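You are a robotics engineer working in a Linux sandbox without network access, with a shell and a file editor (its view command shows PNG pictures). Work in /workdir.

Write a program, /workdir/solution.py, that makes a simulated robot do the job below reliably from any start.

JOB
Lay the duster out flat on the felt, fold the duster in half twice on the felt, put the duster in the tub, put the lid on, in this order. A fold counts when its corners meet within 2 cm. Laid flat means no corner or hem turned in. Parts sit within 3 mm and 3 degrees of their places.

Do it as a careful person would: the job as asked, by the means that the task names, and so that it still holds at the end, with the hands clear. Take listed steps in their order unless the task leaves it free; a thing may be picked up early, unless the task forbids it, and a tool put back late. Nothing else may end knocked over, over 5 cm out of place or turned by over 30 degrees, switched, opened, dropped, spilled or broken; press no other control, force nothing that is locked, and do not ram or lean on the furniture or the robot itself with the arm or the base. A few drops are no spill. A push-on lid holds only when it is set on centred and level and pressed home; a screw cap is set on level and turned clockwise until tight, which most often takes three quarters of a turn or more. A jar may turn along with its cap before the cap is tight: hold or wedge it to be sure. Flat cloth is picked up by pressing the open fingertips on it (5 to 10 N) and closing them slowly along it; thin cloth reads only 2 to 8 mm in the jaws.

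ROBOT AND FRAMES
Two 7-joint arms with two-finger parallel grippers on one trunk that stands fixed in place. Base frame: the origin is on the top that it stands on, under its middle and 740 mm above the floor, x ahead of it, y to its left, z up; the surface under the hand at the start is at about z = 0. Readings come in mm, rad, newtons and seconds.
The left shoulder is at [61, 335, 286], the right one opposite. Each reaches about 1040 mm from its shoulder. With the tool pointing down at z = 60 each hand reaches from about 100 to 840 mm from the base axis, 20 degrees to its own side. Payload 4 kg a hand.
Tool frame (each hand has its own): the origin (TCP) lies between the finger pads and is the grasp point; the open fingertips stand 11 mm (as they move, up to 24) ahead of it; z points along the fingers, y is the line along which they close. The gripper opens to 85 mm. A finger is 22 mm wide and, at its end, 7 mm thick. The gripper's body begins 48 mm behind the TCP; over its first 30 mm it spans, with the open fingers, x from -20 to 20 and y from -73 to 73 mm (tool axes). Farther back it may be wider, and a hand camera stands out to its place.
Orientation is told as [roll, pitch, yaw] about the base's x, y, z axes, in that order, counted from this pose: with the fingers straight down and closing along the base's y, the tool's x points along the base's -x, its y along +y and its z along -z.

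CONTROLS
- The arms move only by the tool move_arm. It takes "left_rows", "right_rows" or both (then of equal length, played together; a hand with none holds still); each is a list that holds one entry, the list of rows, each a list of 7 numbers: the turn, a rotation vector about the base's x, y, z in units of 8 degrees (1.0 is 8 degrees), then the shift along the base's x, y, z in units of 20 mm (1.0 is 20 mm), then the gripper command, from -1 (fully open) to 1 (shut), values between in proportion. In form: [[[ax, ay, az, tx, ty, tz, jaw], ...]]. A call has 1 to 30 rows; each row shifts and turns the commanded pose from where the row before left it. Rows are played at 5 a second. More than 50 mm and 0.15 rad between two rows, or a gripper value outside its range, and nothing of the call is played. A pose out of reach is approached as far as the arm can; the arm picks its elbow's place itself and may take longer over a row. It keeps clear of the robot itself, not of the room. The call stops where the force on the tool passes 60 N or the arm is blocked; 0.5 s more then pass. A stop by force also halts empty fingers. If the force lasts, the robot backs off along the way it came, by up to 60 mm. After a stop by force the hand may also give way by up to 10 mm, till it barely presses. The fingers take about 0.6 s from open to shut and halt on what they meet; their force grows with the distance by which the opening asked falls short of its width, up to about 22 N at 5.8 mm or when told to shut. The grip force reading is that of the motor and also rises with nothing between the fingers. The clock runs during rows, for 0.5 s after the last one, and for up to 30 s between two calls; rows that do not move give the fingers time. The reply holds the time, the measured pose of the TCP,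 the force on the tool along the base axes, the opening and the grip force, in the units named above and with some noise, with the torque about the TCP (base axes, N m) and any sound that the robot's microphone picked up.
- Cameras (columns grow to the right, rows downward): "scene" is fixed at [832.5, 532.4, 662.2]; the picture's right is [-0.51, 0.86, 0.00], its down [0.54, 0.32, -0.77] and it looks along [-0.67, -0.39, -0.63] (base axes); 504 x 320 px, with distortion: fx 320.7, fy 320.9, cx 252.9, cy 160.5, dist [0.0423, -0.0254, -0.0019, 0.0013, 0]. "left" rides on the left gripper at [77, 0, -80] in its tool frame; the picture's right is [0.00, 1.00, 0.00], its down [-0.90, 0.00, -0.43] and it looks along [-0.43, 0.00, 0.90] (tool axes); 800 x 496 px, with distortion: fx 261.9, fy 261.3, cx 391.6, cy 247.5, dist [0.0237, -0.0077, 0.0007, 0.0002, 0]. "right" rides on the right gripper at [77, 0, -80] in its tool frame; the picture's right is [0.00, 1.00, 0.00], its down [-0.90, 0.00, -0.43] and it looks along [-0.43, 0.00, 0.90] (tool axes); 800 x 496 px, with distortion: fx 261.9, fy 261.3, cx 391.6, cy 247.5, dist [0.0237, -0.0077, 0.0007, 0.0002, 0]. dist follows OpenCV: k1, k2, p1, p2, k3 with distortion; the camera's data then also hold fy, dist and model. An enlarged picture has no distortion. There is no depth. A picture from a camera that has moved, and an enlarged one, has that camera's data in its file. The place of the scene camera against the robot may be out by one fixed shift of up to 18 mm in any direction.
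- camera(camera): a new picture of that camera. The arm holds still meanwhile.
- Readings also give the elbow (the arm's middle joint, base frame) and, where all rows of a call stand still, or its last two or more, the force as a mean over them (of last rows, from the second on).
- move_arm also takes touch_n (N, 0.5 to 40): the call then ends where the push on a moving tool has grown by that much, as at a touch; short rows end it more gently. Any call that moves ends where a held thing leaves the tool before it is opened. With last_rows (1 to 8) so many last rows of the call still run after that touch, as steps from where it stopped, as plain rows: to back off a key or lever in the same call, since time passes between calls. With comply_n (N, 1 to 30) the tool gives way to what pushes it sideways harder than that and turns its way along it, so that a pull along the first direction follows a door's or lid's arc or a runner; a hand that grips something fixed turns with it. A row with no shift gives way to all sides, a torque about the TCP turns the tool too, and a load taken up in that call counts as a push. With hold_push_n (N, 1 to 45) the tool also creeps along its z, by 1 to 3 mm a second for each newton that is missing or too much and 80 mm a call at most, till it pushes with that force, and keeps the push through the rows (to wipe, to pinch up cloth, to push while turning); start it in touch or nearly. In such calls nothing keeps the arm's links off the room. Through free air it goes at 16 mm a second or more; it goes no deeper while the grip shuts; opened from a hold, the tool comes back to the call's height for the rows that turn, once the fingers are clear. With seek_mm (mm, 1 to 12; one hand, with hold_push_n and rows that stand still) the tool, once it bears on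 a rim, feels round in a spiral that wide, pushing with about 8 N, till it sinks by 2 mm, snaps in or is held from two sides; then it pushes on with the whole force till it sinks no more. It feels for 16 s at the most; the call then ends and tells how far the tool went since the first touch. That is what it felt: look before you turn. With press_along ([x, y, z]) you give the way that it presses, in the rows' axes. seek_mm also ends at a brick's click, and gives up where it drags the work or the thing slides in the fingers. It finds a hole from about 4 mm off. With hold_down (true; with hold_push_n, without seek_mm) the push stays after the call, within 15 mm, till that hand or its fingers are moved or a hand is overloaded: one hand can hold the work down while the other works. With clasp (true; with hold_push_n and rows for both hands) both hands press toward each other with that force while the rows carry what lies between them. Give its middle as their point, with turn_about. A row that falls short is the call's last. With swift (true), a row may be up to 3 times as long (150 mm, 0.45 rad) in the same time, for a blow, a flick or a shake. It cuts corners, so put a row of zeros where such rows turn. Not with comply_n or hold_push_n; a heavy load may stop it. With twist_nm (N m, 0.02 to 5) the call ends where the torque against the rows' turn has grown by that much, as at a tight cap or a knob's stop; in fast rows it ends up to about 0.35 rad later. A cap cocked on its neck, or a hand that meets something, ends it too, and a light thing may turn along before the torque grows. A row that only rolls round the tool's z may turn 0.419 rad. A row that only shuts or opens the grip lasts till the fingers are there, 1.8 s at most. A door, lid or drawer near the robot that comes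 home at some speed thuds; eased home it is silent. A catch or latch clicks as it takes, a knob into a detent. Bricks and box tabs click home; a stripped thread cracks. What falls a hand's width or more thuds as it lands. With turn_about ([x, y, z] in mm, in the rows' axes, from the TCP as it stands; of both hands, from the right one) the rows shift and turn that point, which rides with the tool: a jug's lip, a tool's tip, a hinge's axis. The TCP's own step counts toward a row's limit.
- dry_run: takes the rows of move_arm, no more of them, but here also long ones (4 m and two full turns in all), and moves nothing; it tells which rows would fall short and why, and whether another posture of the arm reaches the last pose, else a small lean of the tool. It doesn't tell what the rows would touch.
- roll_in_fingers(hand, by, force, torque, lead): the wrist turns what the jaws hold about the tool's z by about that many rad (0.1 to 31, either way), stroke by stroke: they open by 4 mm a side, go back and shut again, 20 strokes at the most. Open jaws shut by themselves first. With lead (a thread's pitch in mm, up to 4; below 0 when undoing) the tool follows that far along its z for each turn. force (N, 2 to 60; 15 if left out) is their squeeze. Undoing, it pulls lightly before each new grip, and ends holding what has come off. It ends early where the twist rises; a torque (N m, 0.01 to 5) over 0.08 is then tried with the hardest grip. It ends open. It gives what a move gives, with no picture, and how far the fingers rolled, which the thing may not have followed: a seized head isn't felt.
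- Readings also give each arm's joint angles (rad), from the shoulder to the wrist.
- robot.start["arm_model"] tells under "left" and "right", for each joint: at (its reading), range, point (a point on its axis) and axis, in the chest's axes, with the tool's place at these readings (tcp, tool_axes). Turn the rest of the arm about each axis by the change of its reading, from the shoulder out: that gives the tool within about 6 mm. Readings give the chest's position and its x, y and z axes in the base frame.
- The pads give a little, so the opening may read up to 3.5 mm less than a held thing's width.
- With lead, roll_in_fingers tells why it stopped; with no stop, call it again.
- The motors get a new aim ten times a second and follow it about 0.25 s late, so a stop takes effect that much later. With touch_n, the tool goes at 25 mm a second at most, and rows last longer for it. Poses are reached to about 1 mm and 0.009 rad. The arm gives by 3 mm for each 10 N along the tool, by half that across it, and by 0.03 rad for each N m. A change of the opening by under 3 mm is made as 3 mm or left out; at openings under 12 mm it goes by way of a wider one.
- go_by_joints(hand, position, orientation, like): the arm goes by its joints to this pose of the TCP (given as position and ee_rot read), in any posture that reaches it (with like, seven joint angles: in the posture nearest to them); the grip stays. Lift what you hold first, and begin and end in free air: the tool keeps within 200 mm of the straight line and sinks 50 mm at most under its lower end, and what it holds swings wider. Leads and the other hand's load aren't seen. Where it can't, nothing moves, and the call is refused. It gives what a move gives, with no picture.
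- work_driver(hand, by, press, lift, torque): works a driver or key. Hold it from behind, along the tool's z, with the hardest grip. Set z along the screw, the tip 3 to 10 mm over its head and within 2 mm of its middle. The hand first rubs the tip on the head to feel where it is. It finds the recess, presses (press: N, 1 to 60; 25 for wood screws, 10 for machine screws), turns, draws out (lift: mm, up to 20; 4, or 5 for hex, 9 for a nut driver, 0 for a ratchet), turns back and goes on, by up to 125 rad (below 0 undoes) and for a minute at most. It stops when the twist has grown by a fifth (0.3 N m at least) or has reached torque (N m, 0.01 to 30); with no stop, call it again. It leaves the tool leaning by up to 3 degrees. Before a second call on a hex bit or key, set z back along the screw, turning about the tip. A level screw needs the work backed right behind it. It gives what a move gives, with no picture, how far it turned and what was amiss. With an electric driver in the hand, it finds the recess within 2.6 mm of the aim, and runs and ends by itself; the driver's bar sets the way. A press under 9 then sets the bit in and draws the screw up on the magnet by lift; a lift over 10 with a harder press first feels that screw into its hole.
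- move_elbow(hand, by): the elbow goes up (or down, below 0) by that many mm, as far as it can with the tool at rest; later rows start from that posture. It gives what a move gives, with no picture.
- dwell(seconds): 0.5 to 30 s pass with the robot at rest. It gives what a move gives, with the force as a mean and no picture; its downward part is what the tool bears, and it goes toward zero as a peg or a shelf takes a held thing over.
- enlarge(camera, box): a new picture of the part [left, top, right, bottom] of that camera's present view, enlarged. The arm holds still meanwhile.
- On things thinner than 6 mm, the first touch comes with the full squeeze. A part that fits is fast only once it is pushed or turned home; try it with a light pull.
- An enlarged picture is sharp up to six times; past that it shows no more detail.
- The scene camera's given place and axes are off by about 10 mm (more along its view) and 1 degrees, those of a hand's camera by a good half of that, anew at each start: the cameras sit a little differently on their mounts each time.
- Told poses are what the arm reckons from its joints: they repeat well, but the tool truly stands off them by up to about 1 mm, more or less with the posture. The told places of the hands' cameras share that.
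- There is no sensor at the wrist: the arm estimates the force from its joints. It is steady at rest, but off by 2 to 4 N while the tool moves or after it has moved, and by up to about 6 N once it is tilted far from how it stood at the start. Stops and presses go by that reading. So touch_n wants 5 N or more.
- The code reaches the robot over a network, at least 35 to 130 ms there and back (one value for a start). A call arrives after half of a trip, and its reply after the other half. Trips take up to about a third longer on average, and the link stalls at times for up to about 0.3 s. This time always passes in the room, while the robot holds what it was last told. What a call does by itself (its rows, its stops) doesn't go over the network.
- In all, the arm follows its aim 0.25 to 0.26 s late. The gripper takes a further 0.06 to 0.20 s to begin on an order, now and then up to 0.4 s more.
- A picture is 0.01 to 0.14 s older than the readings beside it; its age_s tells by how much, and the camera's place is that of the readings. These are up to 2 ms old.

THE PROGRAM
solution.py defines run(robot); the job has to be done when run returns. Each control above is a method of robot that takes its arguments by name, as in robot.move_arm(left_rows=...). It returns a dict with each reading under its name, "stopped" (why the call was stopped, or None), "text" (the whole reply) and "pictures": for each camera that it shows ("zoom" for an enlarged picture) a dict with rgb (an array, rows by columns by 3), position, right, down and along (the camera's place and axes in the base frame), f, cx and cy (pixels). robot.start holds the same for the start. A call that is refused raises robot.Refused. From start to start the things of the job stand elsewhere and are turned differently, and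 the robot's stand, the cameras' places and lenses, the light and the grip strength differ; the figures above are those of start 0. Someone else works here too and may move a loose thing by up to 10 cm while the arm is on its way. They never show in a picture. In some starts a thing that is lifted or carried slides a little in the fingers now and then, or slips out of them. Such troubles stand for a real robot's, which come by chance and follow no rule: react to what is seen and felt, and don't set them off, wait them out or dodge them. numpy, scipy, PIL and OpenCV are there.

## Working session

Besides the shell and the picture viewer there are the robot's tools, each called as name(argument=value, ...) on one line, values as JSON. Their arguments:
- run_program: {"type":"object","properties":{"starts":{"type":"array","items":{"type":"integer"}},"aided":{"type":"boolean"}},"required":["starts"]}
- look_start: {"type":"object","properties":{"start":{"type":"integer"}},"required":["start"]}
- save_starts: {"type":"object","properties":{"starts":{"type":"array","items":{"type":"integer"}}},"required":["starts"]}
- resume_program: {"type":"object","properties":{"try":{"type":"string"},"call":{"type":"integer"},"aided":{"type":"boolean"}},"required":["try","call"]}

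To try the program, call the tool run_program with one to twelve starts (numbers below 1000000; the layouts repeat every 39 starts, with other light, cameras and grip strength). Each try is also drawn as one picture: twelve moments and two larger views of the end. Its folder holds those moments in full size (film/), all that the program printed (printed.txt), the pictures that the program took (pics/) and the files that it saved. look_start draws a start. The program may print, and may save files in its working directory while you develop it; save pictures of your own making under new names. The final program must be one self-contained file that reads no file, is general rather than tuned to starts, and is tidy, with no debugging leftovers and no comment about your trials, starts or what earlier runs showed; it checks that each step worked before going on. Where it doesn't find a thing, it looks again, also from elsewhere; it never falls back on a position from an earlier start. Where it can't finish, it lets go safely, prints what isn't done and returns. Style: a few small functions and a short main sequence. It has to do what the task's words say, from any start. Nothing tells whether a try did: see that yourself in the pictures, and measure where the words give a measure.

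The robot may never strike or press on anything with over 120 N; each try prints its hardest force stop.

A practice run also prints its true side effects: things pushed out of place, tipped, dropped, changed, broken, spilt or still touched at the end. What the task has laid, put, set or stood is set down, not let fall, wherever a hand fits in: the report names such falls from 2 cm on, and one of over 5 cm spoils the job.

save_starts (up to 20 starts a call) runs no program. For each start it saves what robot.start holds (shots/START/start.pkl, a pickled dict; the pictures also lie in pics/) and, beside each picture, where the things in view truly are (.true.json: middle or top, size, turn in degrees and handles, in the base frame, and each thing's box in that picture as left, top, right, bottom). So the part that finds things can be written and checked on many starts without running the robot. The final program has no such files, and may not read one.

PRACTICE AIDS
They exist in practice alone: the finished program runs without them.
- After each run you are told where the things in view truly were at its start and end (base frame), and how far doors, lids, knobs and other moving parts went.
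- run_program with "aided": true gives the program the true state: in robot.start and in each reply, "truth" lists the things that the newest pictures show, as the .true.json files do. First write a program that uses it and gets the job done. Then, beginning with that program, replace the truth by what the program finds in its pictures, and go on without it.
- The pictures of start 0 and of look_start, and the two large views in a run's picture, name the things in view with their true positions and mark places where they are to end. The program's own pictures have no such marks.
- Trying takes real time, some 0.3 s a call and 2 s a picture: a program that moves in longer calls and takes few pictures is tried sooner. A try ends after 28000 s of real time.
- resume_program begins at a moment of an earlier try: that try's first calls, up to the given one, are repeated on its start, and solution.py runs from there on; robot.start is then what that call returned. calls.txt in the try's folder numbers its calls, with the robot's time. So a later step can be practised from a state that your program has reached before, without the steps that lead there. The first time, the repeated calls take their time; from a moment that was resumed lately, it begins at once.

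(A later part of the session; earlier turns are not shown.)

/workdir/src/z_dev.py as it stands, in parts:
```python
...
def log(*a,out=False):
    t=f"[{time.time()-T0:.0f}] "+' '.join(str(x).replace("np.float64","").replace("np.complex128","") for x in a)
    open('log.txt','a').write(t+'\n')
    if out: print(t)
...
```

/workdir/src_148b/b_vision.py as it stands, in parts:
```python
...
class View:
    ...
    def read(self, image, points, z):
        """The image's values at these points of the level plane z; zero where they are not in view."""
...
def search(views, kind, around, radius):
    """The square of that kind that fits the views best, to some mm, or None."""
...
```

```bash
cd /workdir; cat > dev/crs.py <<'E'
import sys,re,glob
rows=[];miss=[]
for d in sorted(sum([glob.glob(f'/workdir/runs/{r}_start*') for r in sys.argv[1:]],[])):
    L=open(d+'/log.txt').read().split('\n'); last=None; pin=''
    for l in L:
        if 'pinched n' in l: pin=l.split(' ',6)[-1]
        m=re.search(r"crease (\w+) n(\d+) w(\d+) s(\S+) \[\('(.)', ([\d.]+), \(([\d.]+)\)\), \('.', ([\d.]+), \(([\d.]+)\)\)\] (\[.*\]) -> (\[.*\])",l)
        if m:
            last=m
            if m[1]=='MISS': miss.append((int(m[3]),m[4],float(m[6]),d[-12:],pin))
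        p=re.search(r'packet (\d) \S+ SPREAD (\d+) (.*)',l)
        if p and last: rows.append((int(last[3]),int(p[2]),f'{d[-12:]} n{last[2]} w{last[3]} s{last[4]} {last[5]} hem {last[6]} fold {last[8]} l{last[7]}/{last[9]} {last[10]} {last[11]} => ok{p[1]} {p[2]} {p[3]}'.replace(', ',','))); last=None
for r in sorted(rows): print(r[2])
for w in sorted({m[0] for m in miss}): print(w,sorted(m[2] for m in miss if m[0]==w))
E
python dev/crs.py 147 148; python dev/seq.py 148
```

```text
147_start158 n225 w40 s2F7 r hem 2.8 fold 3.2 l0.0/0.22 [(148,0),(147,-1),(-143,-9),(-140,-13)] [(148,2),(147,2),(-114,-3),(-110,-6)] => ok1 12 [(-7,0),(-1,-4),(3,3),(5,1)]
147_start160 n901 w40 s2F11 l hem 2.9 fold 3.6 l0.0/0.1 [(145,5),(150,8),(-146,-5),(-142,-12)] [(140,2),(146,0),(-115,-2),(-110,-9)] => ok0 14 [(-9,4),(2,-5),(4,0),(4,2)]
147_start168 n147 w40 s0F11 r hem 5.2 fold 1.5 l0.0/0.22 [(149,-9),(146,-5),(-138,-17),(-133,-14)] [(152,4),(149,5),(-111,5),(-105,5)] => ok0 14 [(-9,2),(2,-8),(4,6),(3,0)]
147_start176 n769 w40 s0F7 l hem 3.6 fold 2.9 l0.0/0.34 [(150,-5),(148,0),(-143,-16),(-139,-17)] [(149,-9),(148,-4),(-115,-12),(-110,-11)] => ok0 22 [(-14,6),(2,-6),(8,2),(4,-3)]
147_start177 n422 w40 s0F11 l hem 2.6 fold 3.2 l0.0/0.34 [(154,24),(149,-5),(-138,-18),(-134,-17)] [(145,15),(145,-12),(-115,-15),(-100,-22)] => ok1 22 [(-15,-1),(2,0),(7,3),(7,-2)]
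147_start174 n417 w46 s3F7 r hem 2.8 fold 3.1 l0.0/0.22 [(148,-1),(150,-1),(-143,-18),(-142,-16)] [(149,2),(152,1),(-110,-9),(-109,-7)] => ok1 15 [(-9,2),(-1,-3),(6,4),(5,-2)]
147_start168 n294 w46 s0F7 r hem 4.0 fold 1.2 l0.0/0.22 [(149,-7),(146,-8),(-140,-4),(-139,-15)] [(151,-3),(149,-7),(-106,4),(-98,-5)] => ok0 17 [(-5,-1),(5,-2),(6,-4),(-6,8)]
148_start202 n297 w46 s0 l hem 3.2 fold 2.8 l0.0/0.34 [(147,5),(148,-4),(-138,-17),(-138,3)] [(142,-7),(147,-14),(-94,-18),(-94,-7)] => ok1 17 [(-11,0),(6,2),(1,2),(5,-3)]
147_start168 n451 w46 s1F11 r hem 2.8 fold 2.8 l0.0/0.22 [(147,1),(148,4),(-144,-2),(-139,-11)] [(147,2),(148,4),(-113,-2),(-107,-11)] => ok1 21 [(-12,6),(1,-3),(7,-3),(5,0)]
148_start201 n625 w46 s0 l hem 4.0 fold 4.0 l0.0/0.22 [(148,-3),(149,-1),(-143,-4),(-143,-12)] [(150,-3),(150,-1),(-109,-1),(-99,-15)] => ok0 21 [(-4,2),(0,-5),(8,-7),(-5,9)]
147_start160 n305 w46 s0F11 l hem 2.9 fold 2.5 l0.0/0.1 [(148,-9),(151,-1),(-141,-10),(-137,-18)] [(154,-1),(158,3),(-98,-12),(-95,-18)] => ok0 25 [(2,-1),(3,-15),(-5,5),(-1,11)]
147_start181 n234 w46 s0F11 r hem 4.5 fold 2.8 l0.0/0.46 [(152,24),(146,-4),(-141,-16),(-136,-22)] [(152,15),(146,-6),(-109,-14),(-95,-18)] => ok0 26 [(2,-13),(4,-2),(4,5),(-11,10)]
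147_start173 n312 w46 s0F11 l hem 3.5 fold 3.5 l0.0/0.22 [(145,6),(153,10),(-137,-9),(-137,-11)] [(140,0),(151,5),(-112,2),(-109,-17)] => ok0 29 [(-15,9),(3,-12),(6,-10),(6,12)]
148_start195 n522 w46 s0 r hem 2.7 fold 2.7 l0.0/0.34 [(150,4),(147,3),(-143,-11),(-141,-10)] [(150,12),(151,11),(-111,-12),(-108,-17)] => ok0 29 [(-10,-11),(2,-15),(1,14),(7,12)]
147_start165 n259 w46 s0F11 l hem 3.1 fold 3.1 l0.0/0.22 [(141,7),(155,-5),(-133,-13),(-140,-18)] [(143,12),(163,-1),(-94,-9),(-97,-13)] => ok0 31 [(-4,-9),(20,4),(-10,2),(-5,2)]
148_start198 n587 w46 s0 l hem 4.4 fold 2.3 l0.0/0.34 [(145,23),(152,0),(-138,-19),(-135,-20)] [(144,17),(149,-9),(-111,-16),(-96,-23)] => ok0 31 [(-13,-16),(5,-1),(10,3),(-2,14)]
148_start206 n453 w46 s0 r hem 5.0 fold 10.9 l0.0/0.22 [(150,8),(144,-7),(-136,-21),(-137,-26)] [(152,11),(147,-2),(-106,-21),(-96,-25)] => ok0 31 [(-5,-11),(6,-14),(5,11),(-6,14)]
147_start161 n545 w46 s0F11 l hem 3.6 fold 3.6 l0.0/0.22 [(142,24),(155,3),(-136,-20),(-142,-7)] [(143,26),(157,6),(-96,-18),(-98,-10)] => ok0 36 [(-15,-19),(20,-9),(-2,15),(-2,14)]
148_start210 n624 w46 s0 r hem 3.5 fold 3.5 l0.0/0.22 [(156,0),(149,-5),(-138,-11),(-123,-4)] [(155,0),(149,-4),(-108,-2),(-87,-1)] => ok1 38 [(1,-2),(7,-4),(14,0),(-23,6)]
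148_start217 n665 w46 s0 r hem 3.1 fold 1.6 l0.0/0.22 [(149,1),(153,2),(-139,-20),(-135,-9)] [(153,-1),(157,3),(-96,-14),(-93,-3)] => ok0 42 [(-2,0),(16,-21),(-6,15),(-7,6)]
147_start170 n132 w46 s0F11 r hem 3.6 fold 2.8 l0.0/0.22 [(145,1),(149,1),(-141,-3),(-142,-14)] [(159,16),(165,12),(-96,-10),(-95,-18)] => ok0 43 [(-7,-23),(19,-12),(-7,15),(-5,20)]
148_start225 n371 w49 s1 r hem 3.6 fold 3.6 l0.0/0.22 [(152,-4),(153,-4),(-136,-14),(-130,-5)] [(154,-2),(154,-2),(-83,-20),(-77,-9)] => ok1 18 [(0,2),(9,-5),(-3,8),(-6,-5)]
148_start232 n574 w49 s1 r hem 3.2 fold 2.4 l0.0/0.22 [(154,14),(145,5),(-144,-13),(-127,-2)] [(150,17),(144,7),(-107,-2),(-86,3)] => ok0 20 [(-2,4),(7,-2),(8,1),(-12,-3)]
148_start210 n398 w49 s1 r hem 3.5 fold 3.5 l0.0/0.22 [(158,11),(152,-1),(-143,-7),(-135,-18)] [(153,8),(146,-4),(-107,-1),(-92,-14)] => ok1 44 [(-26,6),(13,-8),(16,-7),(-3,9)]
148_start210 n197 w49 s1 r hem 3.5 fold 3.8 l0.0/0.22 [(148,-4),(155,1),(-138,-16),(-130,-12)] [(148,-2),(157,2),(-93,-15),(-87,-12)] => ok0 47 [(-3,4),(14,-29),(-3,15),(-9,10)]
148_start222 n571 w49 s1 l hem 3.6 fold 4.0 l0.0/0.22 [(147,-8),(156,-1),(-141,-16),(-136,-18)] [(146,-9),(157,-5),(-96,-14),(-89,-17)] => ok0 47 [(-16,8),(26,-13),(0,3),(-9,2)]
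148_start228 n258 w49 s1 l hem 2.9 fold 3.2 l0.0/0.22 [(155,24),(154,1),(-139,-9),(-124,-26)] [(157,28),(157,5),(-94,-8),(-76,-22)] => ok0 58 [(6,-25),(19,-13),(-2,12),(-23,26)]
148_start217 n327 w52 s3 r hem 2.9 fold 3.1 l0.0/0.22 [(148,1),(147,4),(-138,-3),(-133,-11)] [(147,8),(147,9),(-93,-1),(-90,-16)] => ok0 19 [(-9,2),(8,-7),(-1,-6),(1,11)]
148_start198 n316 w52 s2 r hem 3.6 fold 11.5 l0.0/0.22 [(149,1),(156,4),(-137,-12),(-143,-11)] [(153,3),(160,5),(-94,-11),(-95,-13)] => ok0 31 [(-6,2),(18,-13),(-7,4),(-4,8)]
148_start232 n256 w52 s3 r hem 3.6 fold 2.4 l0.0/0.22 [(148,5),(156,12),(-137,-16),(-145,-10)] [(148,13),(157,18),(-93,-9),(-96,-9)] => ok0 34 [(-2,-4),(15,-15),(-5,8),(-7,11)]
148_start206 n211 w52 s2 l hem 2.6 fold 2.6 l0.0/0.22 [(148,-3),(154,0),(-139,-12),(-138,-6)] [(150,4),(160,12),(-91,-10),(-89,-4)] => ok0 35 [(-3,3),(16,-18),(-6,9),(-7,5)]
148_start222 n390 w52 s6 l hem 3.3 fold 3.3 l0.0/0.22 [(155,5),(144,-7),(-143,-12),(-132,-18)] [(158,14),(148,1),(-105,-1),(-80,-15)] => ok0 37 [(-16,-14),(12,-8),(15,1),(-11,21)]
40 [2.0, 2.0, 2.0, 2.0, 2.1, 2.1, 2.1, 2.2, 2.3, 2.4, 2.4, 2.4]
46 [1.5, 1.9, 2.0, 2.0, 2.1, 2.1, 2.1, 2.3, 2.3, 2.4, 2.4, 2.4, 2.4, 2.4, 2.4, 2.4, 2.4, 2.4, 2.4, 2.5, 2.5, 8.8, 9.6, 10.1, 10.5, 10.8, 11.1]
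49 [2.3, 2.5, 7.2, 8.2, 8.4, 9.6, 10.0, 10.4, 10.9, 11.1]
52 [8.8, 9.2, 10.1, 10.1, 10.1, 10.4, 10.8, 10.9, 10.9, 10.9, 11.2, 11.2, 11.2, 11.2, 11.2, 11.2, 11.2, 11.6, 11.6, 11.6]
148_start195 40:26/2d8 106:44/2d6 170:47/2p5!hold 216:47/2p5 259:45/2p7 301:42/2p7 351:53/2p5 394:53/2p4!no clear way for the l 416:53/2p5 480:53/2p4 519:51/2p4 562:55/2p7 606:55/2p4 654:56/2d6 703:95/sw!the duster caught on a 750:84/2d1 789:94/sw 812:95/F 858:49[S1]/F 892:27[P0 29]
     /1p10 940:26/2d2 992:59/2d2 1035:81/2d1 1078:92/sw/sw 1121:94/sm 1155:96/F 1198:48[S1]/F!layer 1251:49[S1]/F!layer 1306:49[S0]/2p8 1356:52/2d5 1408:78/2d2 1449:92/sw 1465:94/sm 1499:93/2d2!the duster does not co
148_start198 39:24/2d7 98:39/2d4 144:57/2d2 196:93/sw/sw 231:94/T/2d0 265:68/sw 282:69/2d1 322:97/F!tuck 394:98/sw 411:98/F 455:50[S1]/F!layer 507:49[S1]/F!layer 559:49[S1]/F 593:27[P0 31]
     /1p14 626:42/2d3 667:45/2p0 706:44/2p4 748:50/2p6 788:92/sw!the duster caught on a 817:77/2d4 858:94/sw 874:94/T/2d0 908:68/sw 925:68/2d1 973:95/sw 992:95/F 1041:48[S1]/F 1081:26[P0 31]
     /1p11 1115:34/2d2 1158:43/2d4 1201:43/2p3 1252:38/2p4 1298:57/2d3 1347:76/2d1 1386:76/2d3 1427:40/2d3 1469:43/2p3!the duster does not co
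148_start201 42:25/2d6!hold 108:25/1d16 143:45/2d3!noway 176:45/2p2 220:49/2p4!hold 249:50/2p3 289:85/2d2 333:94/sw 349:94/sm 379:94/2d1 419:96/F 458:49[S1]/F!layer 520:49[S1]/F!layer 581:50[S1]/F!layer 640:50[S1]/F!layer 698:51[S1]/F!layer 757:51[S1]/F!layer 814:52[S0]/2p0 862:45/2d3 904:87/2d1 945:94/sw/sw 1005:95/sm 1038:96/F 1078:48[S1]/F 1116:26[P0 21]
     /1p11 1151:38/2d2 1196:79/2d1 1235:89/2d2!slip 1278:95/sw!the duster caught on a 1309:94/2d4 1353:97/2d1 1390:96/F 1432:49[S1]/F!layer
148_start202 31:24/2d5 90:53/2d3!hold 123:55/2p7!hold 153:57/2d3 197:83/2d0!hold 223:83/2d1 265:36/2d6 312:64/2d3 348:63/2d0!hold 390:63/2d1 426:95/sw 442:95/F 493:49[S1]/F 530:24[P1 17]
     [tubbed 1 SPREAD 15]
148_start203 41:24/2d4 91:58/2d5 133:61/2d2 175:91/sm 204:95/F 244:46[S0]/2p8!slip 280:29/2d4 325:32/1d10 363:38/2d3 403:46/2p6 456:48/1p10 500:36/2p8 551:79/2d4 596:93/sw/sw/sw 644:94/sm 660:95/F 702:49[S1]!the hands do not reach 710:49[S1]!the hands do not reach 718:49[S1]!the hands do not reach 727:49[S1]!the hands do not reach 737:49[S1]!the hands do not reach 746:49[S1]!the hands do not reach 756:49[S1]!the hands do not reach 766:49[S1]!the hands do not reach 775:49/2d0 816:49/2p4 857:48/1p10 905:55/2p7 964:63/2d7 1011:60/2d6 1059:57/2d5 1100:71/2d6 1146:89/sw 1167:92/sw 1185:92/T/2d0 1225:65/sw!the duster caught on a 1254:67/2d2 1301:33/2d4 1340:58/1d10 1386:42/2d4 1430:61/2d5 1478:79/2d4!the duster does not co
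148_start206 40:23/2d6!noway 105:24/1d16 137:51/2d2 172:93/sw 191:94/sm 212:95/F 251:48[S1]/F!layer 296:49[S1]/F!layer 346:48[S1]/F 381:26[P0 35]
     /1p14 417:61/2d2 456:74/2d2 496:94/sw 513:94/T/2d0!slip 554:26/2d7 599:74/2d3 638:94/sw/sw/sw 684:94/sm 732:96/F 774:47[S1]/F 814:27[P0 31]
     /1p10 850:46/2d1 887:91/sw/sw/sw 931:92/T/2d0 969:63/sw 988:64/2d0 1030:96/sw/sw 1062:96/T/2d0 1098:70/sw 1112:70/2d1 1149:97/sw 1164:97/F 1204:50[S1]/F!slip 1233:47[S1]/F!layer 1281:49[S1]/F!layer 1332:49[S1]/F!layer 1384:49[S1]/F!layer 1436:48[S1]/F!layer
148_start210 37:25/2d6 90:71/2d0 130:94/sw 148:94/sm 199:96/F!hold 237:96/F 279:47[S1]/F!layer 330:47[S1]/F 364:26[P0 47]
     /1p11 398:37/2d3 443:89/sw 459:87/T!reach 464:87/2d3 505:92/sw/sw 537:94/sm 586:95/F 629:47[S1]/F!layer 686:48[S1]/F 722:25[P1 44]
     [tubbed 0 SPREAD 20]/1d0 787:34/2d3 826:50/2d6 871:85/2d1 908:89/sw/sw/sw 956:91/T/2d0 989:67/2d0 1034:92/sw 1053:96/F 1097:49[S1]/F 1133:25[P1 38]
     [tubbed 1 SPREAD 16]
148_start217 36:25/2d9 96:46/2d0!hold 124:49/2p1 174:92/sw 191:93/T/2d0 220:67/sw 235:68/2d0!hold 273:67/2d2 309:96/sw 328:96/F 371:46[S1]/F!layer 421:47[S1]/F!layer 477:46[S1]/F!layer 533:46[S1]/F 568:24[P0 19]
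     /1p11 601:39/2d4 642:67/2d3 677:93/sw/sw 706:94/sw/sw 735:94/2d1 769:94/sw 788:83/sw 804:83/2d2 841:95/sw 859:96/T/2d0 891:68/sw 907:69/2d2!hold 934:68/2d2 978:96/sw 994:96/F!hold 1031:96/sw 1049:96/F 1092:46[S1]/F 1128:25[P0 42]
     /1p13 1164:39/2d2 1210:43/2p3!hold 1243:46/2p3 1294:61/2d2!hold 1321:67/2d3 1358:96/sw 1374:96/F 1418:46[S1]/F!layer 1474:47[S1]/F!layer
148_start222 65:24/2d7 136:57/2d2 173:92/sw 191:93/T/2d0 226:66/2d0 267:96/F 308:49[S1]/F!layer 369:49[S1]/F!layer 429:49[S1]/F!layer 491:48[S1]/F!layer 553:49[S1]/F!layer 615:49[S1]/F!layer 678:49[S1]/F 714:26[P0 37]
     /1p13 789:53/2d4 830:86/2d2 867:95/sw/sw 897:95/F 938:47[S1]/F!layer 998:49[S1]/F 1034:26[P0 47]
     /1p13 1070:40/2d4 1111:44/2p3 1147:45/2p5 1184:46/2p4 1232:44/2p4 1282:46/2p1 1327:81/2d1 1377:59/2d3 1429:65/2d1 1470:89/2d1!the duster does not co
148_start225 37:22/1d10 85:44/2d2!slip 121:36/2p5 164:43/2p6 202:86/2d2 238:91/sw/sw/sw 285:92/T/2d0 322:68/2d0 362:96/sw 379:96/T/2d0 414:66/sw 430:66/2d1 469:95/F!tuck 544:95/sw 562:96/F 604:47[S1]/F!layer 659:48[S1]/F 693:25[P1 18]
     [tubbed 0 SPREAD 22]/1d0 768:33/2d2 820:41/2d3 863:91/sw/sw 894:93/sm 944:96/F 990:49[S1]/F!layer 1050:48[S1]/F!layer 1106:49[S1]/F!layer 1162:48[S1]/F!layer 1222:48[S1]/F!layer 1283:48[S1]/F!layer 1345:48[S1]/F!layer 1402:48[S1]/F!layer 1463:49/2d3!the duster does not co
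148_start228 41:25/2d8 110:41/2d4 151:70/2d2 190:91/sw/sw 221:93/T/2d0 256:63/sw 273:64/2d0 318:95/sw/sw 365:96/F 404:50[S1]/F!layer 459:49[S1]/F 499:28[P0 58]
     /1p13 541:40/2d4 584:45/2p3!none 629:47/2p2!hold 660:49/2d4 704:91/sw/sw 751:93/2d2 792:95/sw 822:95/sm 855:96/2d1 894:95/sw/sw 946:97/T/2d0 993:73/sw 1016:74/2d1 1053:98/sw 1075:99/T/2d0 1118:69/sw 1156:30/2d9!hold 1194:28/1d17 1232:29/2d4 1277:52/2d3 1323:80/2d3 1369:90/2d2 1411:93/sw/sw/sw 1460:94/T/2d0 1505:66/sw 1521:66/2d1!the duster does not co
148_start232 35:23/2d6 81:43/2d2 124:89/2d2 161:93/sw 179:93/sm 228:95/F 268:49[S1]/F!layer 319:48[S1]/F!layer 376:48[S1]/F!layer 433:48[S1]/F 470:26[P0 34]
     /1p13 503:40/2d3 543:52/2p2!hold 579:53/2p3 618:89/2d1 656:93/sw/sw 686:92/T/2d0 716:68/2d0!hold 742:67/2d1 785:96/sw 804:97/F 845:49[S0]/2p0 889:95/F 928:49[S1]/F!layer 988:48[S1]/F 1024:24[P0 20]
     /1p10 1057:56/2d2 1098:83/2d0 1146:93/sw 1165:93/T/2d0 1200:70/sw 1215:71/2d0 1254:96/F 1294:44[S0]/2p1!hold 1322:44/2d1 1366:44/2p1 1415:48/2p3!hold 1447:49/2p2!hold 1481:51/2d2!the duster does not co
```

```bash
cd /workdir; grep -n "LOOP_WIDTH\|LOOP_FORCE\|CREASE_SHIFTS\|hitches\|DOUBLED\|PATIENCE" src/*.py; wc -l src/*
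```

```text
src/a_head.py:31:PATIENCE = 2450  # seconds for the work on the duster
src/d_bench.py:11:        self.mounts, self.creeps, self.last_held, self.hitches = {}, {}, [], 0
src/d_bench.py:16:        return self.arms.state['t'] < PATIENCE
src/e_cloth.py:89:    After hitches the choice is left more and more to chance, so that they are not repeated."""
src/e_cloth.py:93:            base = doubt + cost / 2 + bench.random.uniform(0, 0.6 + 3 * min(bench.hitches, 5))
src/e_cloth.py:110:    for hand in poses if ring is not None and bench.hitches < 2 else ():
src/e_cloth.py:142:    if min(arms.state[hand + '_opening'] for hand in hands) < (1.3 if bench.hitches < 2 else 0.5):
src/e_cloth.py:170:    bench.hitches += 1
src/e_cloth.py:432:            if lies_open(bench, ring, 0.88) and bench.hitches < 2:
src/e_cloth.py:439:            if stubborn > 2 and lies_open(bench, ring, 0.83) and not bench.hitches:
src/e_cloth.py:443:                crowded = 6 * bench.hitches * (outside(bench.felt, ring.mean()) > 0)
src/e_cloth.py:444:                moves = spreading_moves(bench, ring, bench.last_held, peel=doubled > 1 and bench.hitches < 2)
src/e_cloth.py:446:            bench.hitches = 0
src/f_fold.py:12:LOOP_WIDTH, LOOP_FORCE = 46, 8
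src/f_fold.py:13:CREASE_SHIFTS = (7, 2)  # how far behind the middle the hands close, at the hems and at the folded edge
src/f_fold.py:15:DOUBLED, FOURFOLD = ((140, 158), (285, 314), (1.84, 2.1)), ((142, 157.5), (142, 158.5), (0.975, 1.037))
src/f_fold.py:200:    pinch(bench, poses, LOOP_FORCE + min(bench.hitches, 3), [ahead * (width / 2 - 2)] * 2)
src/f_fold.py:213:    across, width = unit(fold - hems), LOOP_WIDTH + 3 * min(bench.hitches, 2)
src/f_fold.py:221:    poses = {hand: pose._replace(at=pose.at - shift * lay[0]) for (hand, pose), shift in zip(poses.items(), CREASE_SHIFTS)}
src/f_tub.py:65:    if strayed(bench.picture(hand), TUB, bench.tub) and not bench.hitches:
src/f_tub.py:111:            if bench.hitches > 7:
src/f_tub.py:116:            elif len(creases) == 1 and is_folded(bench, ring, creases[0], DOUBLED):
src/f_tub.py:123:            bench.hitches = 0
src/f_tub.py:198:        if not seen or abs(seen.at - bench.lid.at) > 5 + 4 * bench.hitches:
src/f_tub.py:242:    for bench.hitches in np.arange(14) // 3:
src/z_dev.py:78:    width=297 if lim is DOUBLED else 148.5; r=_if(b,ring,way,lim); quad=facing(ring,way); local=(ring-quad[:2].mean())/(1j*unit(quad[1]-quad[0]))
src/z_dev.py:166:    ID['shift']=f'{b.hitches}'
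src/z_dev.py:190:LIMIT=1750; PATIENCE=1480
   66 src/a_head.py
  221 src/b_vision.py
  209 src/c_motion.py
  229 src/d_bench.py
  450 src/e_cloth.py
  242 src/f_fold.py
  270 src/f_tub.py
  190 src/z_dev.py
 1877 total
```

```bash
cd /workdir; cat src/f_fold.py
```

```text
# ---------------------------------------------------------------- folding

HALF = DUSTER_SIDE / 2
# The hands' ways as (ahead of the folded duster's middle, height)s. Held by a hem, the far half is drawn down backwards
# and the near half is brought forward over it. Held by a crease, both halves are drawn down together.
HEM_LAY = ((154, 276), (84, 235), (-31, 195), (-66, 135), (-72, 88), (-12, 52), (33, 3))
CREASE_LAY = ((-153, 160), (-143, 125), (-78, 100), (-13, 65), (37, 28), (62, 11))
LANDING = ((-14, 42, 0.2), (9, 27, 0.35), (6, 7, 0.3), (6, 3, 0))  # (ahead of the end, height, slant of the fingers)s
HEM_SPAN = 292
LOOP_WIDTH, LOOP_FORCE = 46, 8
CREASE_SHIFTS = (7, 2)  # how far behind the middle the hands close, at the hems and at the folded edge
# Limits to the outline's depth from the last crease, its width along that, and its area in quarters of the duster.
DOUBLED, FOURFOLD = ((140, 158), (285, 314), (1.84, 2.1)), ((142, 157.5), (142, 158.5), (0.975, 1.037))
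TWO_LAYERS = (2.6, 5.8)  # what the jaws read when they clamp a loop of both layers


def carried(held, to, turn, z):
    """The hands' poses after they are taken together to that middle and height, and turned about it."""
    spin, level = np.exp(1j * turn), np.mean([pose.z for pose in held.values()])
    return {hand: Pose(to + (pose.at - middle_of(held)) * spin, z + pose.z - level, pose.yaw + turn, pose.lean * spin)
            for hand, pose in held.items()}


def steady_stances(bench, stops, limit, upright=False):
    """(cost, first poses) with one sideways lean for each hand that serves at all the stops; the first may better be upright."""
    cost, leans = 0, {}
    for hand in stops[0]:
        best = limit, 0
        for lean in SIDE_LEAN:
            worst = least = 40 * lean ** 2 + (6 if upright and lean and not leans else 0)
            for pose in (stop[hand] for stop in stops):
                if worst < best[0]:
                    worst = max(worst, least + bench.strain(hand, pose._replace(lean=pose.lean + lean * np.exp(1j * pose.yaw))))
            best = min(best, (worst, lean), key=cost_of)
        cost, leans[hand] = cost + best[0], best[1]
        if cost >= limit:
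            return np.inf, None
    leant = [{hand: pose._replace(lean=pose.lean + leans[hand] * np.exp(1j * pose.yaw)) for hand, pose in stop.items()} for stop in stops]
    cost += max(map(crowding, leant))
    return (cost, leant[0]) if cost < limit else (np.inf, None)


def holds_of(grips, splays=(0, 0)):
    """Every way to share two grips out among the hands, which lean apart by these angles."""
    apart = unit(grips[1].at - grips[0].at)
    for hands, sides in product(permutations(HANDS), product((1j, -1j), repeat=2)):
        yield {hand: Pose(grip.at, 0, wound(hand, grip.at, np.angle(grip.inward * side)), splay * apart)
               for hand, grip, side, splay in zip(hands, grips, sides, splays)}


def fold_path(held, ahead, lay, middle, way):
    """Lifts what is held (3 stops), and lays it down that way so that the folded duster has its middle there."""
    start, (run, top), turn = middle_of(held), lay[0], np.angle(way / ahead)
    rise = [carried(held, start + (middle + way * run - start) * share, turn * share, top * z) for share, z in ((0, 0.55), (0.1, 0.95), (0.55, 1))]
    return rise + [carried(held, middle + way * s, turn, z) for s, z in lay]


def leant_path(bench, held, ahead, lay, middle, way):
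    """The fold's path; hands that hold a hem lean on the way as their arms need."""
    path = fold_path(held, ahead, lay, middle, way)
    return [stances(bench, stop)[1] for stop in path] if lay is HEM_LAY else path


def fold_cost(bench, held, ahead, lay, middle, way, limit):
    """(cost, pinching poses) for a fold by this hold. A hem is best put down with the leans that it was taken with."""
    path = fold_path(held, ahead, lay, middle, way)
    effort = abs(np.angle(way / ahead)) / 2 + abs(middle - middle_of(held)) / 400
    cost, poses = steady_stances(bench, [held, path[-1]] + [path[3]] * (lay is CREASE_LAY), limit - effort, lay is CREASE_LAY)
    if lay is HEM_LAY and not poses:
        cost, poses = steady_stances(bench, [held], limit - effort - OUT / 2)
        effort += OUT / 2
    for stop in (-1, 3, 5, 7, 1) if poses and lay is HEM_LAY else ():
        if cost + effort < limit:
            cost = max(cost, stances(bench, fold_path(poses, ahead, lay, middle, way)[stop])[0])
    return cost + effort, poses


def best_fold(bench, holds, lay, spots):
    """Of (poses, the side that they face)s and spots, the easiest: its pinching poses, side, lay, middle and way."""
    best, limit = None, 2 * OUT
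    holds = [(held, ahead) for held, ahead in holds if steady_stances(bench, [held], OUT, lay is CREASE_LAY)[0] < OUT]
    for (spot_cost, middle, way), (held, ahead) in product(spots, holds):
        if spot_cost < limit and along(way, ahead) > -0.35:
            cost, poses = fold_cost(bench, held, ahead, lay, middle, way, min(OUT, limit - spot_cost))
            if cost < min(OUT, limit - spot_cost) and workable(bench, poses, leant_path(bench, poses, ahead, lay, middle, way)):
                best, limit = (touching(poses), ahead, lay, middle, way), spot_cost + cost
    if not best:
        raise Hitch('the hands do not reach to fold the duster')
    return best


def fold_spots(bench, width, trail, onward):
    """(cost, middle, way)s on the felt for a folded duster that first touches at the trail; onward(middle, way) costs the next step."""
    spots, shape = [], rectangle(HALF + 30, width + 16)
    for way in bench.felt.axis * np.exp(2j * np.pi * np.arange(12) / 12):
        for middle in grid(bench.felt.at, 105, 52.5, bench.felt.axis).ravel():
            cost = clutter(bench, middle + way * shape, -10) + clutter(bench, middle + way * (np.linspace(-0.5j, 0.5j, 7) * width + trail), 30) / 8
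            if cost < 3:
                spots.append((cost + onward(middle, way), middle, way))
    return sorted(spots, key=cost_of)


def crease_holds(hems, fold):
    """The holds across the doubled duster, at these points of its hems and of its folded edge."""
    across = unit(fold - hems)
    grips = [Grip(hems + 8 * across, 1j * across), Grip(fold - 8 * across, 1j * across)]
    return list(product(holds_of(grips, (0, -0.22)), (1j * across, -1j * across)))


def second_fold_cost(bench, middle, way):
    """How hard the doubled duster is to fold again from there, and then to turn its creases toward the tub."""
    best = 1.5 * OUT
    for (held, ahead), shift in product(crease_holds(middle + 73 * way, middle - 73 * way), (0, -60)):
        best = min(best, fold_cost(bench, held, ahead, CREASE_LAY, middle + shift * ahead, ahead, min(best, OUT))[0])
    return best + 1.2 * (1 + along(way, unit(bench.tub.at - middle)))


def facing(ring, way):
    """The outline's corners, beginning with the side that faces that way."""
    quad = quad_of(ring)
    return np.roll(quad, -np.argmax(along(quad + np.roll(quad, -1), way)))


def corner_seen(bench, hand, near, inward, reach):
    """Where the hand's own camera sees the duster's corner, lying open near that place."""
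    ring = duster_ring([bench.picture(hand)], near, 120, 0.8, bench.felt, bench.tub)
    for corner in corners_of(ring) if ring is not None else ():
        if abs(corner.at - near) < reach and along(corner.inward, inward) > 0.9 and 0.9 < corner.angle < 2 and corner.blunt < 11:
            return corner.at - corner.inward * corner.blunt
    raise Hitch('a corner does not lie open where it should')


def lay_far_half(bench, path, way, inwards):
    """Hangs the duster and lays its far half, anew while a corner of that tucks under; returns where these corners lie."""
    for _ in range(3):
        bench.arms.follow(path[:4])
        bench.arms.right_elbows(HANDS)
        bench.arms.follow(path[4:-1], 25)
        with suppress(Hitch):
            return {hand: corner_seen(bench, hand, path[-1][hand].at - 43 * inward, inward, 70) for hand, inward in inwards.items()}
        path = path[5:2:-1] + path[3:]
    bench.arms.follow(path[:3])
    draw_down(bench, hang(bench, HANDS, way, bench.hem)[1], CORNER_WIDTH)
    raise Hitch('a corner stays tucked under')


def landing(bench, hand, pose, way):
    """The hand's last poses in bringing a corner home that way, with as much slant as the arm allows."""
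    options = [[pose._replace(at=pose.at + way * s, z=z, lean=pose.lean + way * slant * share) for s, z, slant in LANDING]
               for share in (1, 0.7, 0.4, 0)]
    return min(options, key=lambda poses: max(8, *(bench.strain(hand, stop) for stop in poses)))


def fold_once(bench, ring):
    """Takes the flat duster by two corners and lays these on the other two; returns the way to the folded edge."""
    arms, quad, holds = bench.arms, quad_of(ring), []
    for a, b in zip(quad, np.roll(quad, -1)):
        across = unit(b - a)
        grips = [Grip(a + (11 + 27j) * across, 1j * across), Grip(b + (-11 + 27j) * across, 1j * across)]
        holds += [(held, -1j * across) for held in holds_of(grips)]
    spots = fold_spots(bench, DUSTER_SIDE, 125, lambda *spot: second_fold_cost(bench, *spot))
    poses, ahead, lay, middle, way = best_fold(bench, holds, HEM_LAY, spots)
    inwards = {hand: unit(unit(middle_of(poses) - pose.at) - ahead) for hand, pose in poses.items()}
    hover(bench, poses, CORNER_WIDTH, fold_path(poses, ahead, lay, middle, way))
    corners = {hand: corner_seen(bench, hand, min(quad, key=lambda at: abs(at - pose.at)), inwards[hand], 22) for hand, pose in poses.items()}
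    pinch(bench, poses, 7, [-ahead * (CORNER_WIDTH / 2 - 2)] * 2)
    held = {hand: pose._replace(at=arms.pose(hand).at) for hand, pose in poses.items()}
    span = span_of(held) + max(0, HEM_SPAN - abs(corners['left'] - corners['right']))
    try_hold(bench, HANDS, CORNER_WIDTH)
    path, bench.duster = leant_path(bench, spanning(held, span), ahead, lay, middle, way), middle
    mates = lay_far_half(bench, path, way, {hand: inward * way / ahead for hand, inward in inwards.items()})
    spin = unit((mates['left'] - mates['right']) / (corners['left'] - corners['right']))
    ends = spanning({hand: Pose(mates[hand] + (pose.at - corners[hand]) * spin, 0, pose.yaw + np.angle(spin), pose.lean * spin)
                     for hand, pose in held.items()}, span)
    if max(bench.strain(*end) for end in ends.items()) > OUT / 2:
        ends = stances(bench, ends)[1]
    arms.follow([dict(zip(ends, stop)) for stop in zip(*(landing(bench, *end, ahead * spin) for end in ends.items()))], 15)
    wipe_off(bench, CORNER_WIDTH + 6)
    return -ahead * spin


def middle_line(ring, to_crease):
    """The middles of the doubled duster's hems and of its folded edge."""
    quad = facing(ring, -to_crease)
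    axis = unit(quad[1] - quad[0])
    local, middles = (ring - quad[:2].mean()) / axis, []
    for depth in (22, HALF - 30):
        ends = local.real[abs(local.imag - depth) < 9]
        middle = (np.median(ends[ends < 0]) + np.median(ends[ends > 0])) / 2
        edge = local.imag[(abs(local.real - middle) < 26) & (abs(local.imag - depth) < 60)]
        middles.append(quad[:2].mean() + axis * complex(middle, edge.mean()))
    return middles


def take_crease(bench, poses, ahead, width):
    """Pinches up a loop of the doubled duster; at the hems the jaws must read both layers, or the inner one would fall out."""
    arms, (at_hems, at_fold) = bench.arms, poses
    pinch(bench, poses, LOOP_FORCE + min(bench.hitches, 3), [ahead * (width / 2 - 2)] * 2)
    arms.follow([raised(arms.poses(), 7)] * 2, 4)
    if not TWO_LAYERS[0] <= arms.state[at_hems + '_opening'] <= TWO_LAYERS[1]:
        arms.follow([raised(arms.poses(), -5)], 4)
        wipe_off(bench, width + 6)
        straighten(bench, between(poses[at_hems], poses[at_fold], 0.1).at + ahead * np.array([-95, 120]), 16)
        raise Hitch('the pinch missed a layer')
    return {hand: pose._replace(at=arms.pose(hand).at) for hand, pose in poses.items()}


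def fold_again(bench, ring, to_crease):
    """Lifts the doubled duster across its middle and lays it down fourfold; returns the ways to its first and second crease."""
    hems, fold = middle_line(ring, to_crease)
    across, width = unit(fold - hems), LOOP_WIDTH + 3 * min(bench.hitches, 2)

    def to_first(way):
        return 1j * way * np.sign(along(1j * way, across) or 1)

    def onward(middle, way):
        return stowing_plan(bench, middle + 72 * (way + to_first(way)), to_first(way), way, ROUGH_LEANS)[0]
    poses, *lay = best_fold(bench, crease_holds(hems, fold), CREASE_LAY, fold_spots(bench, HALF + 30, -140, onward))
    poses = {hand: pose._replace(at=pose.at - shift * lay[0]) for (hand, pose), shift in zip(poses.items(), CREASE_SHIFTS)}
    hover(bench, poses, width, fold_path(poses, *lay), ring)
    path, bench.duster = fold_path(take_crease(bench, poses, lay[0], width), *lay), lay[-2]
    bench.arms.follow(path[:4], 25)
    bench.arms.follow(path[4:], 20)
    release_crease(bench)
    return [across * lay[-1] / lay[0], lay[-1]]


def is_folded(bench, ring, to_crease, limits):
    """Whether the duster lies on the felt as a neat oblong; a layer that is askew or short makes another stand out."""
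    quad = facing(ring, to_crease)
    local = (ring - quad[:2].mean()) / (1j * unit(quad[1] - quad[0]))
    sizes = local.real.max(), np.ptp(local.imag), area(ring) / HALF ** 2
    return all(least < size < most for size, (least, most) in zip(sizes, limits)) and outside(bench.felt, ring).max() < 14


def unfold(bench, ring, creases):
    """Lays the folded duster out again by the corners that lie away from its creases."""
    def creased(move):
        return sum(along(grip.at - ring.mean(), way) > 0 for grip in move.grips for way in creases)
    spread(bench, ring, [(doubt + 4 * creased(move), move) for doubt, move in spreading_moves(bench, ring, peel=True)])
```

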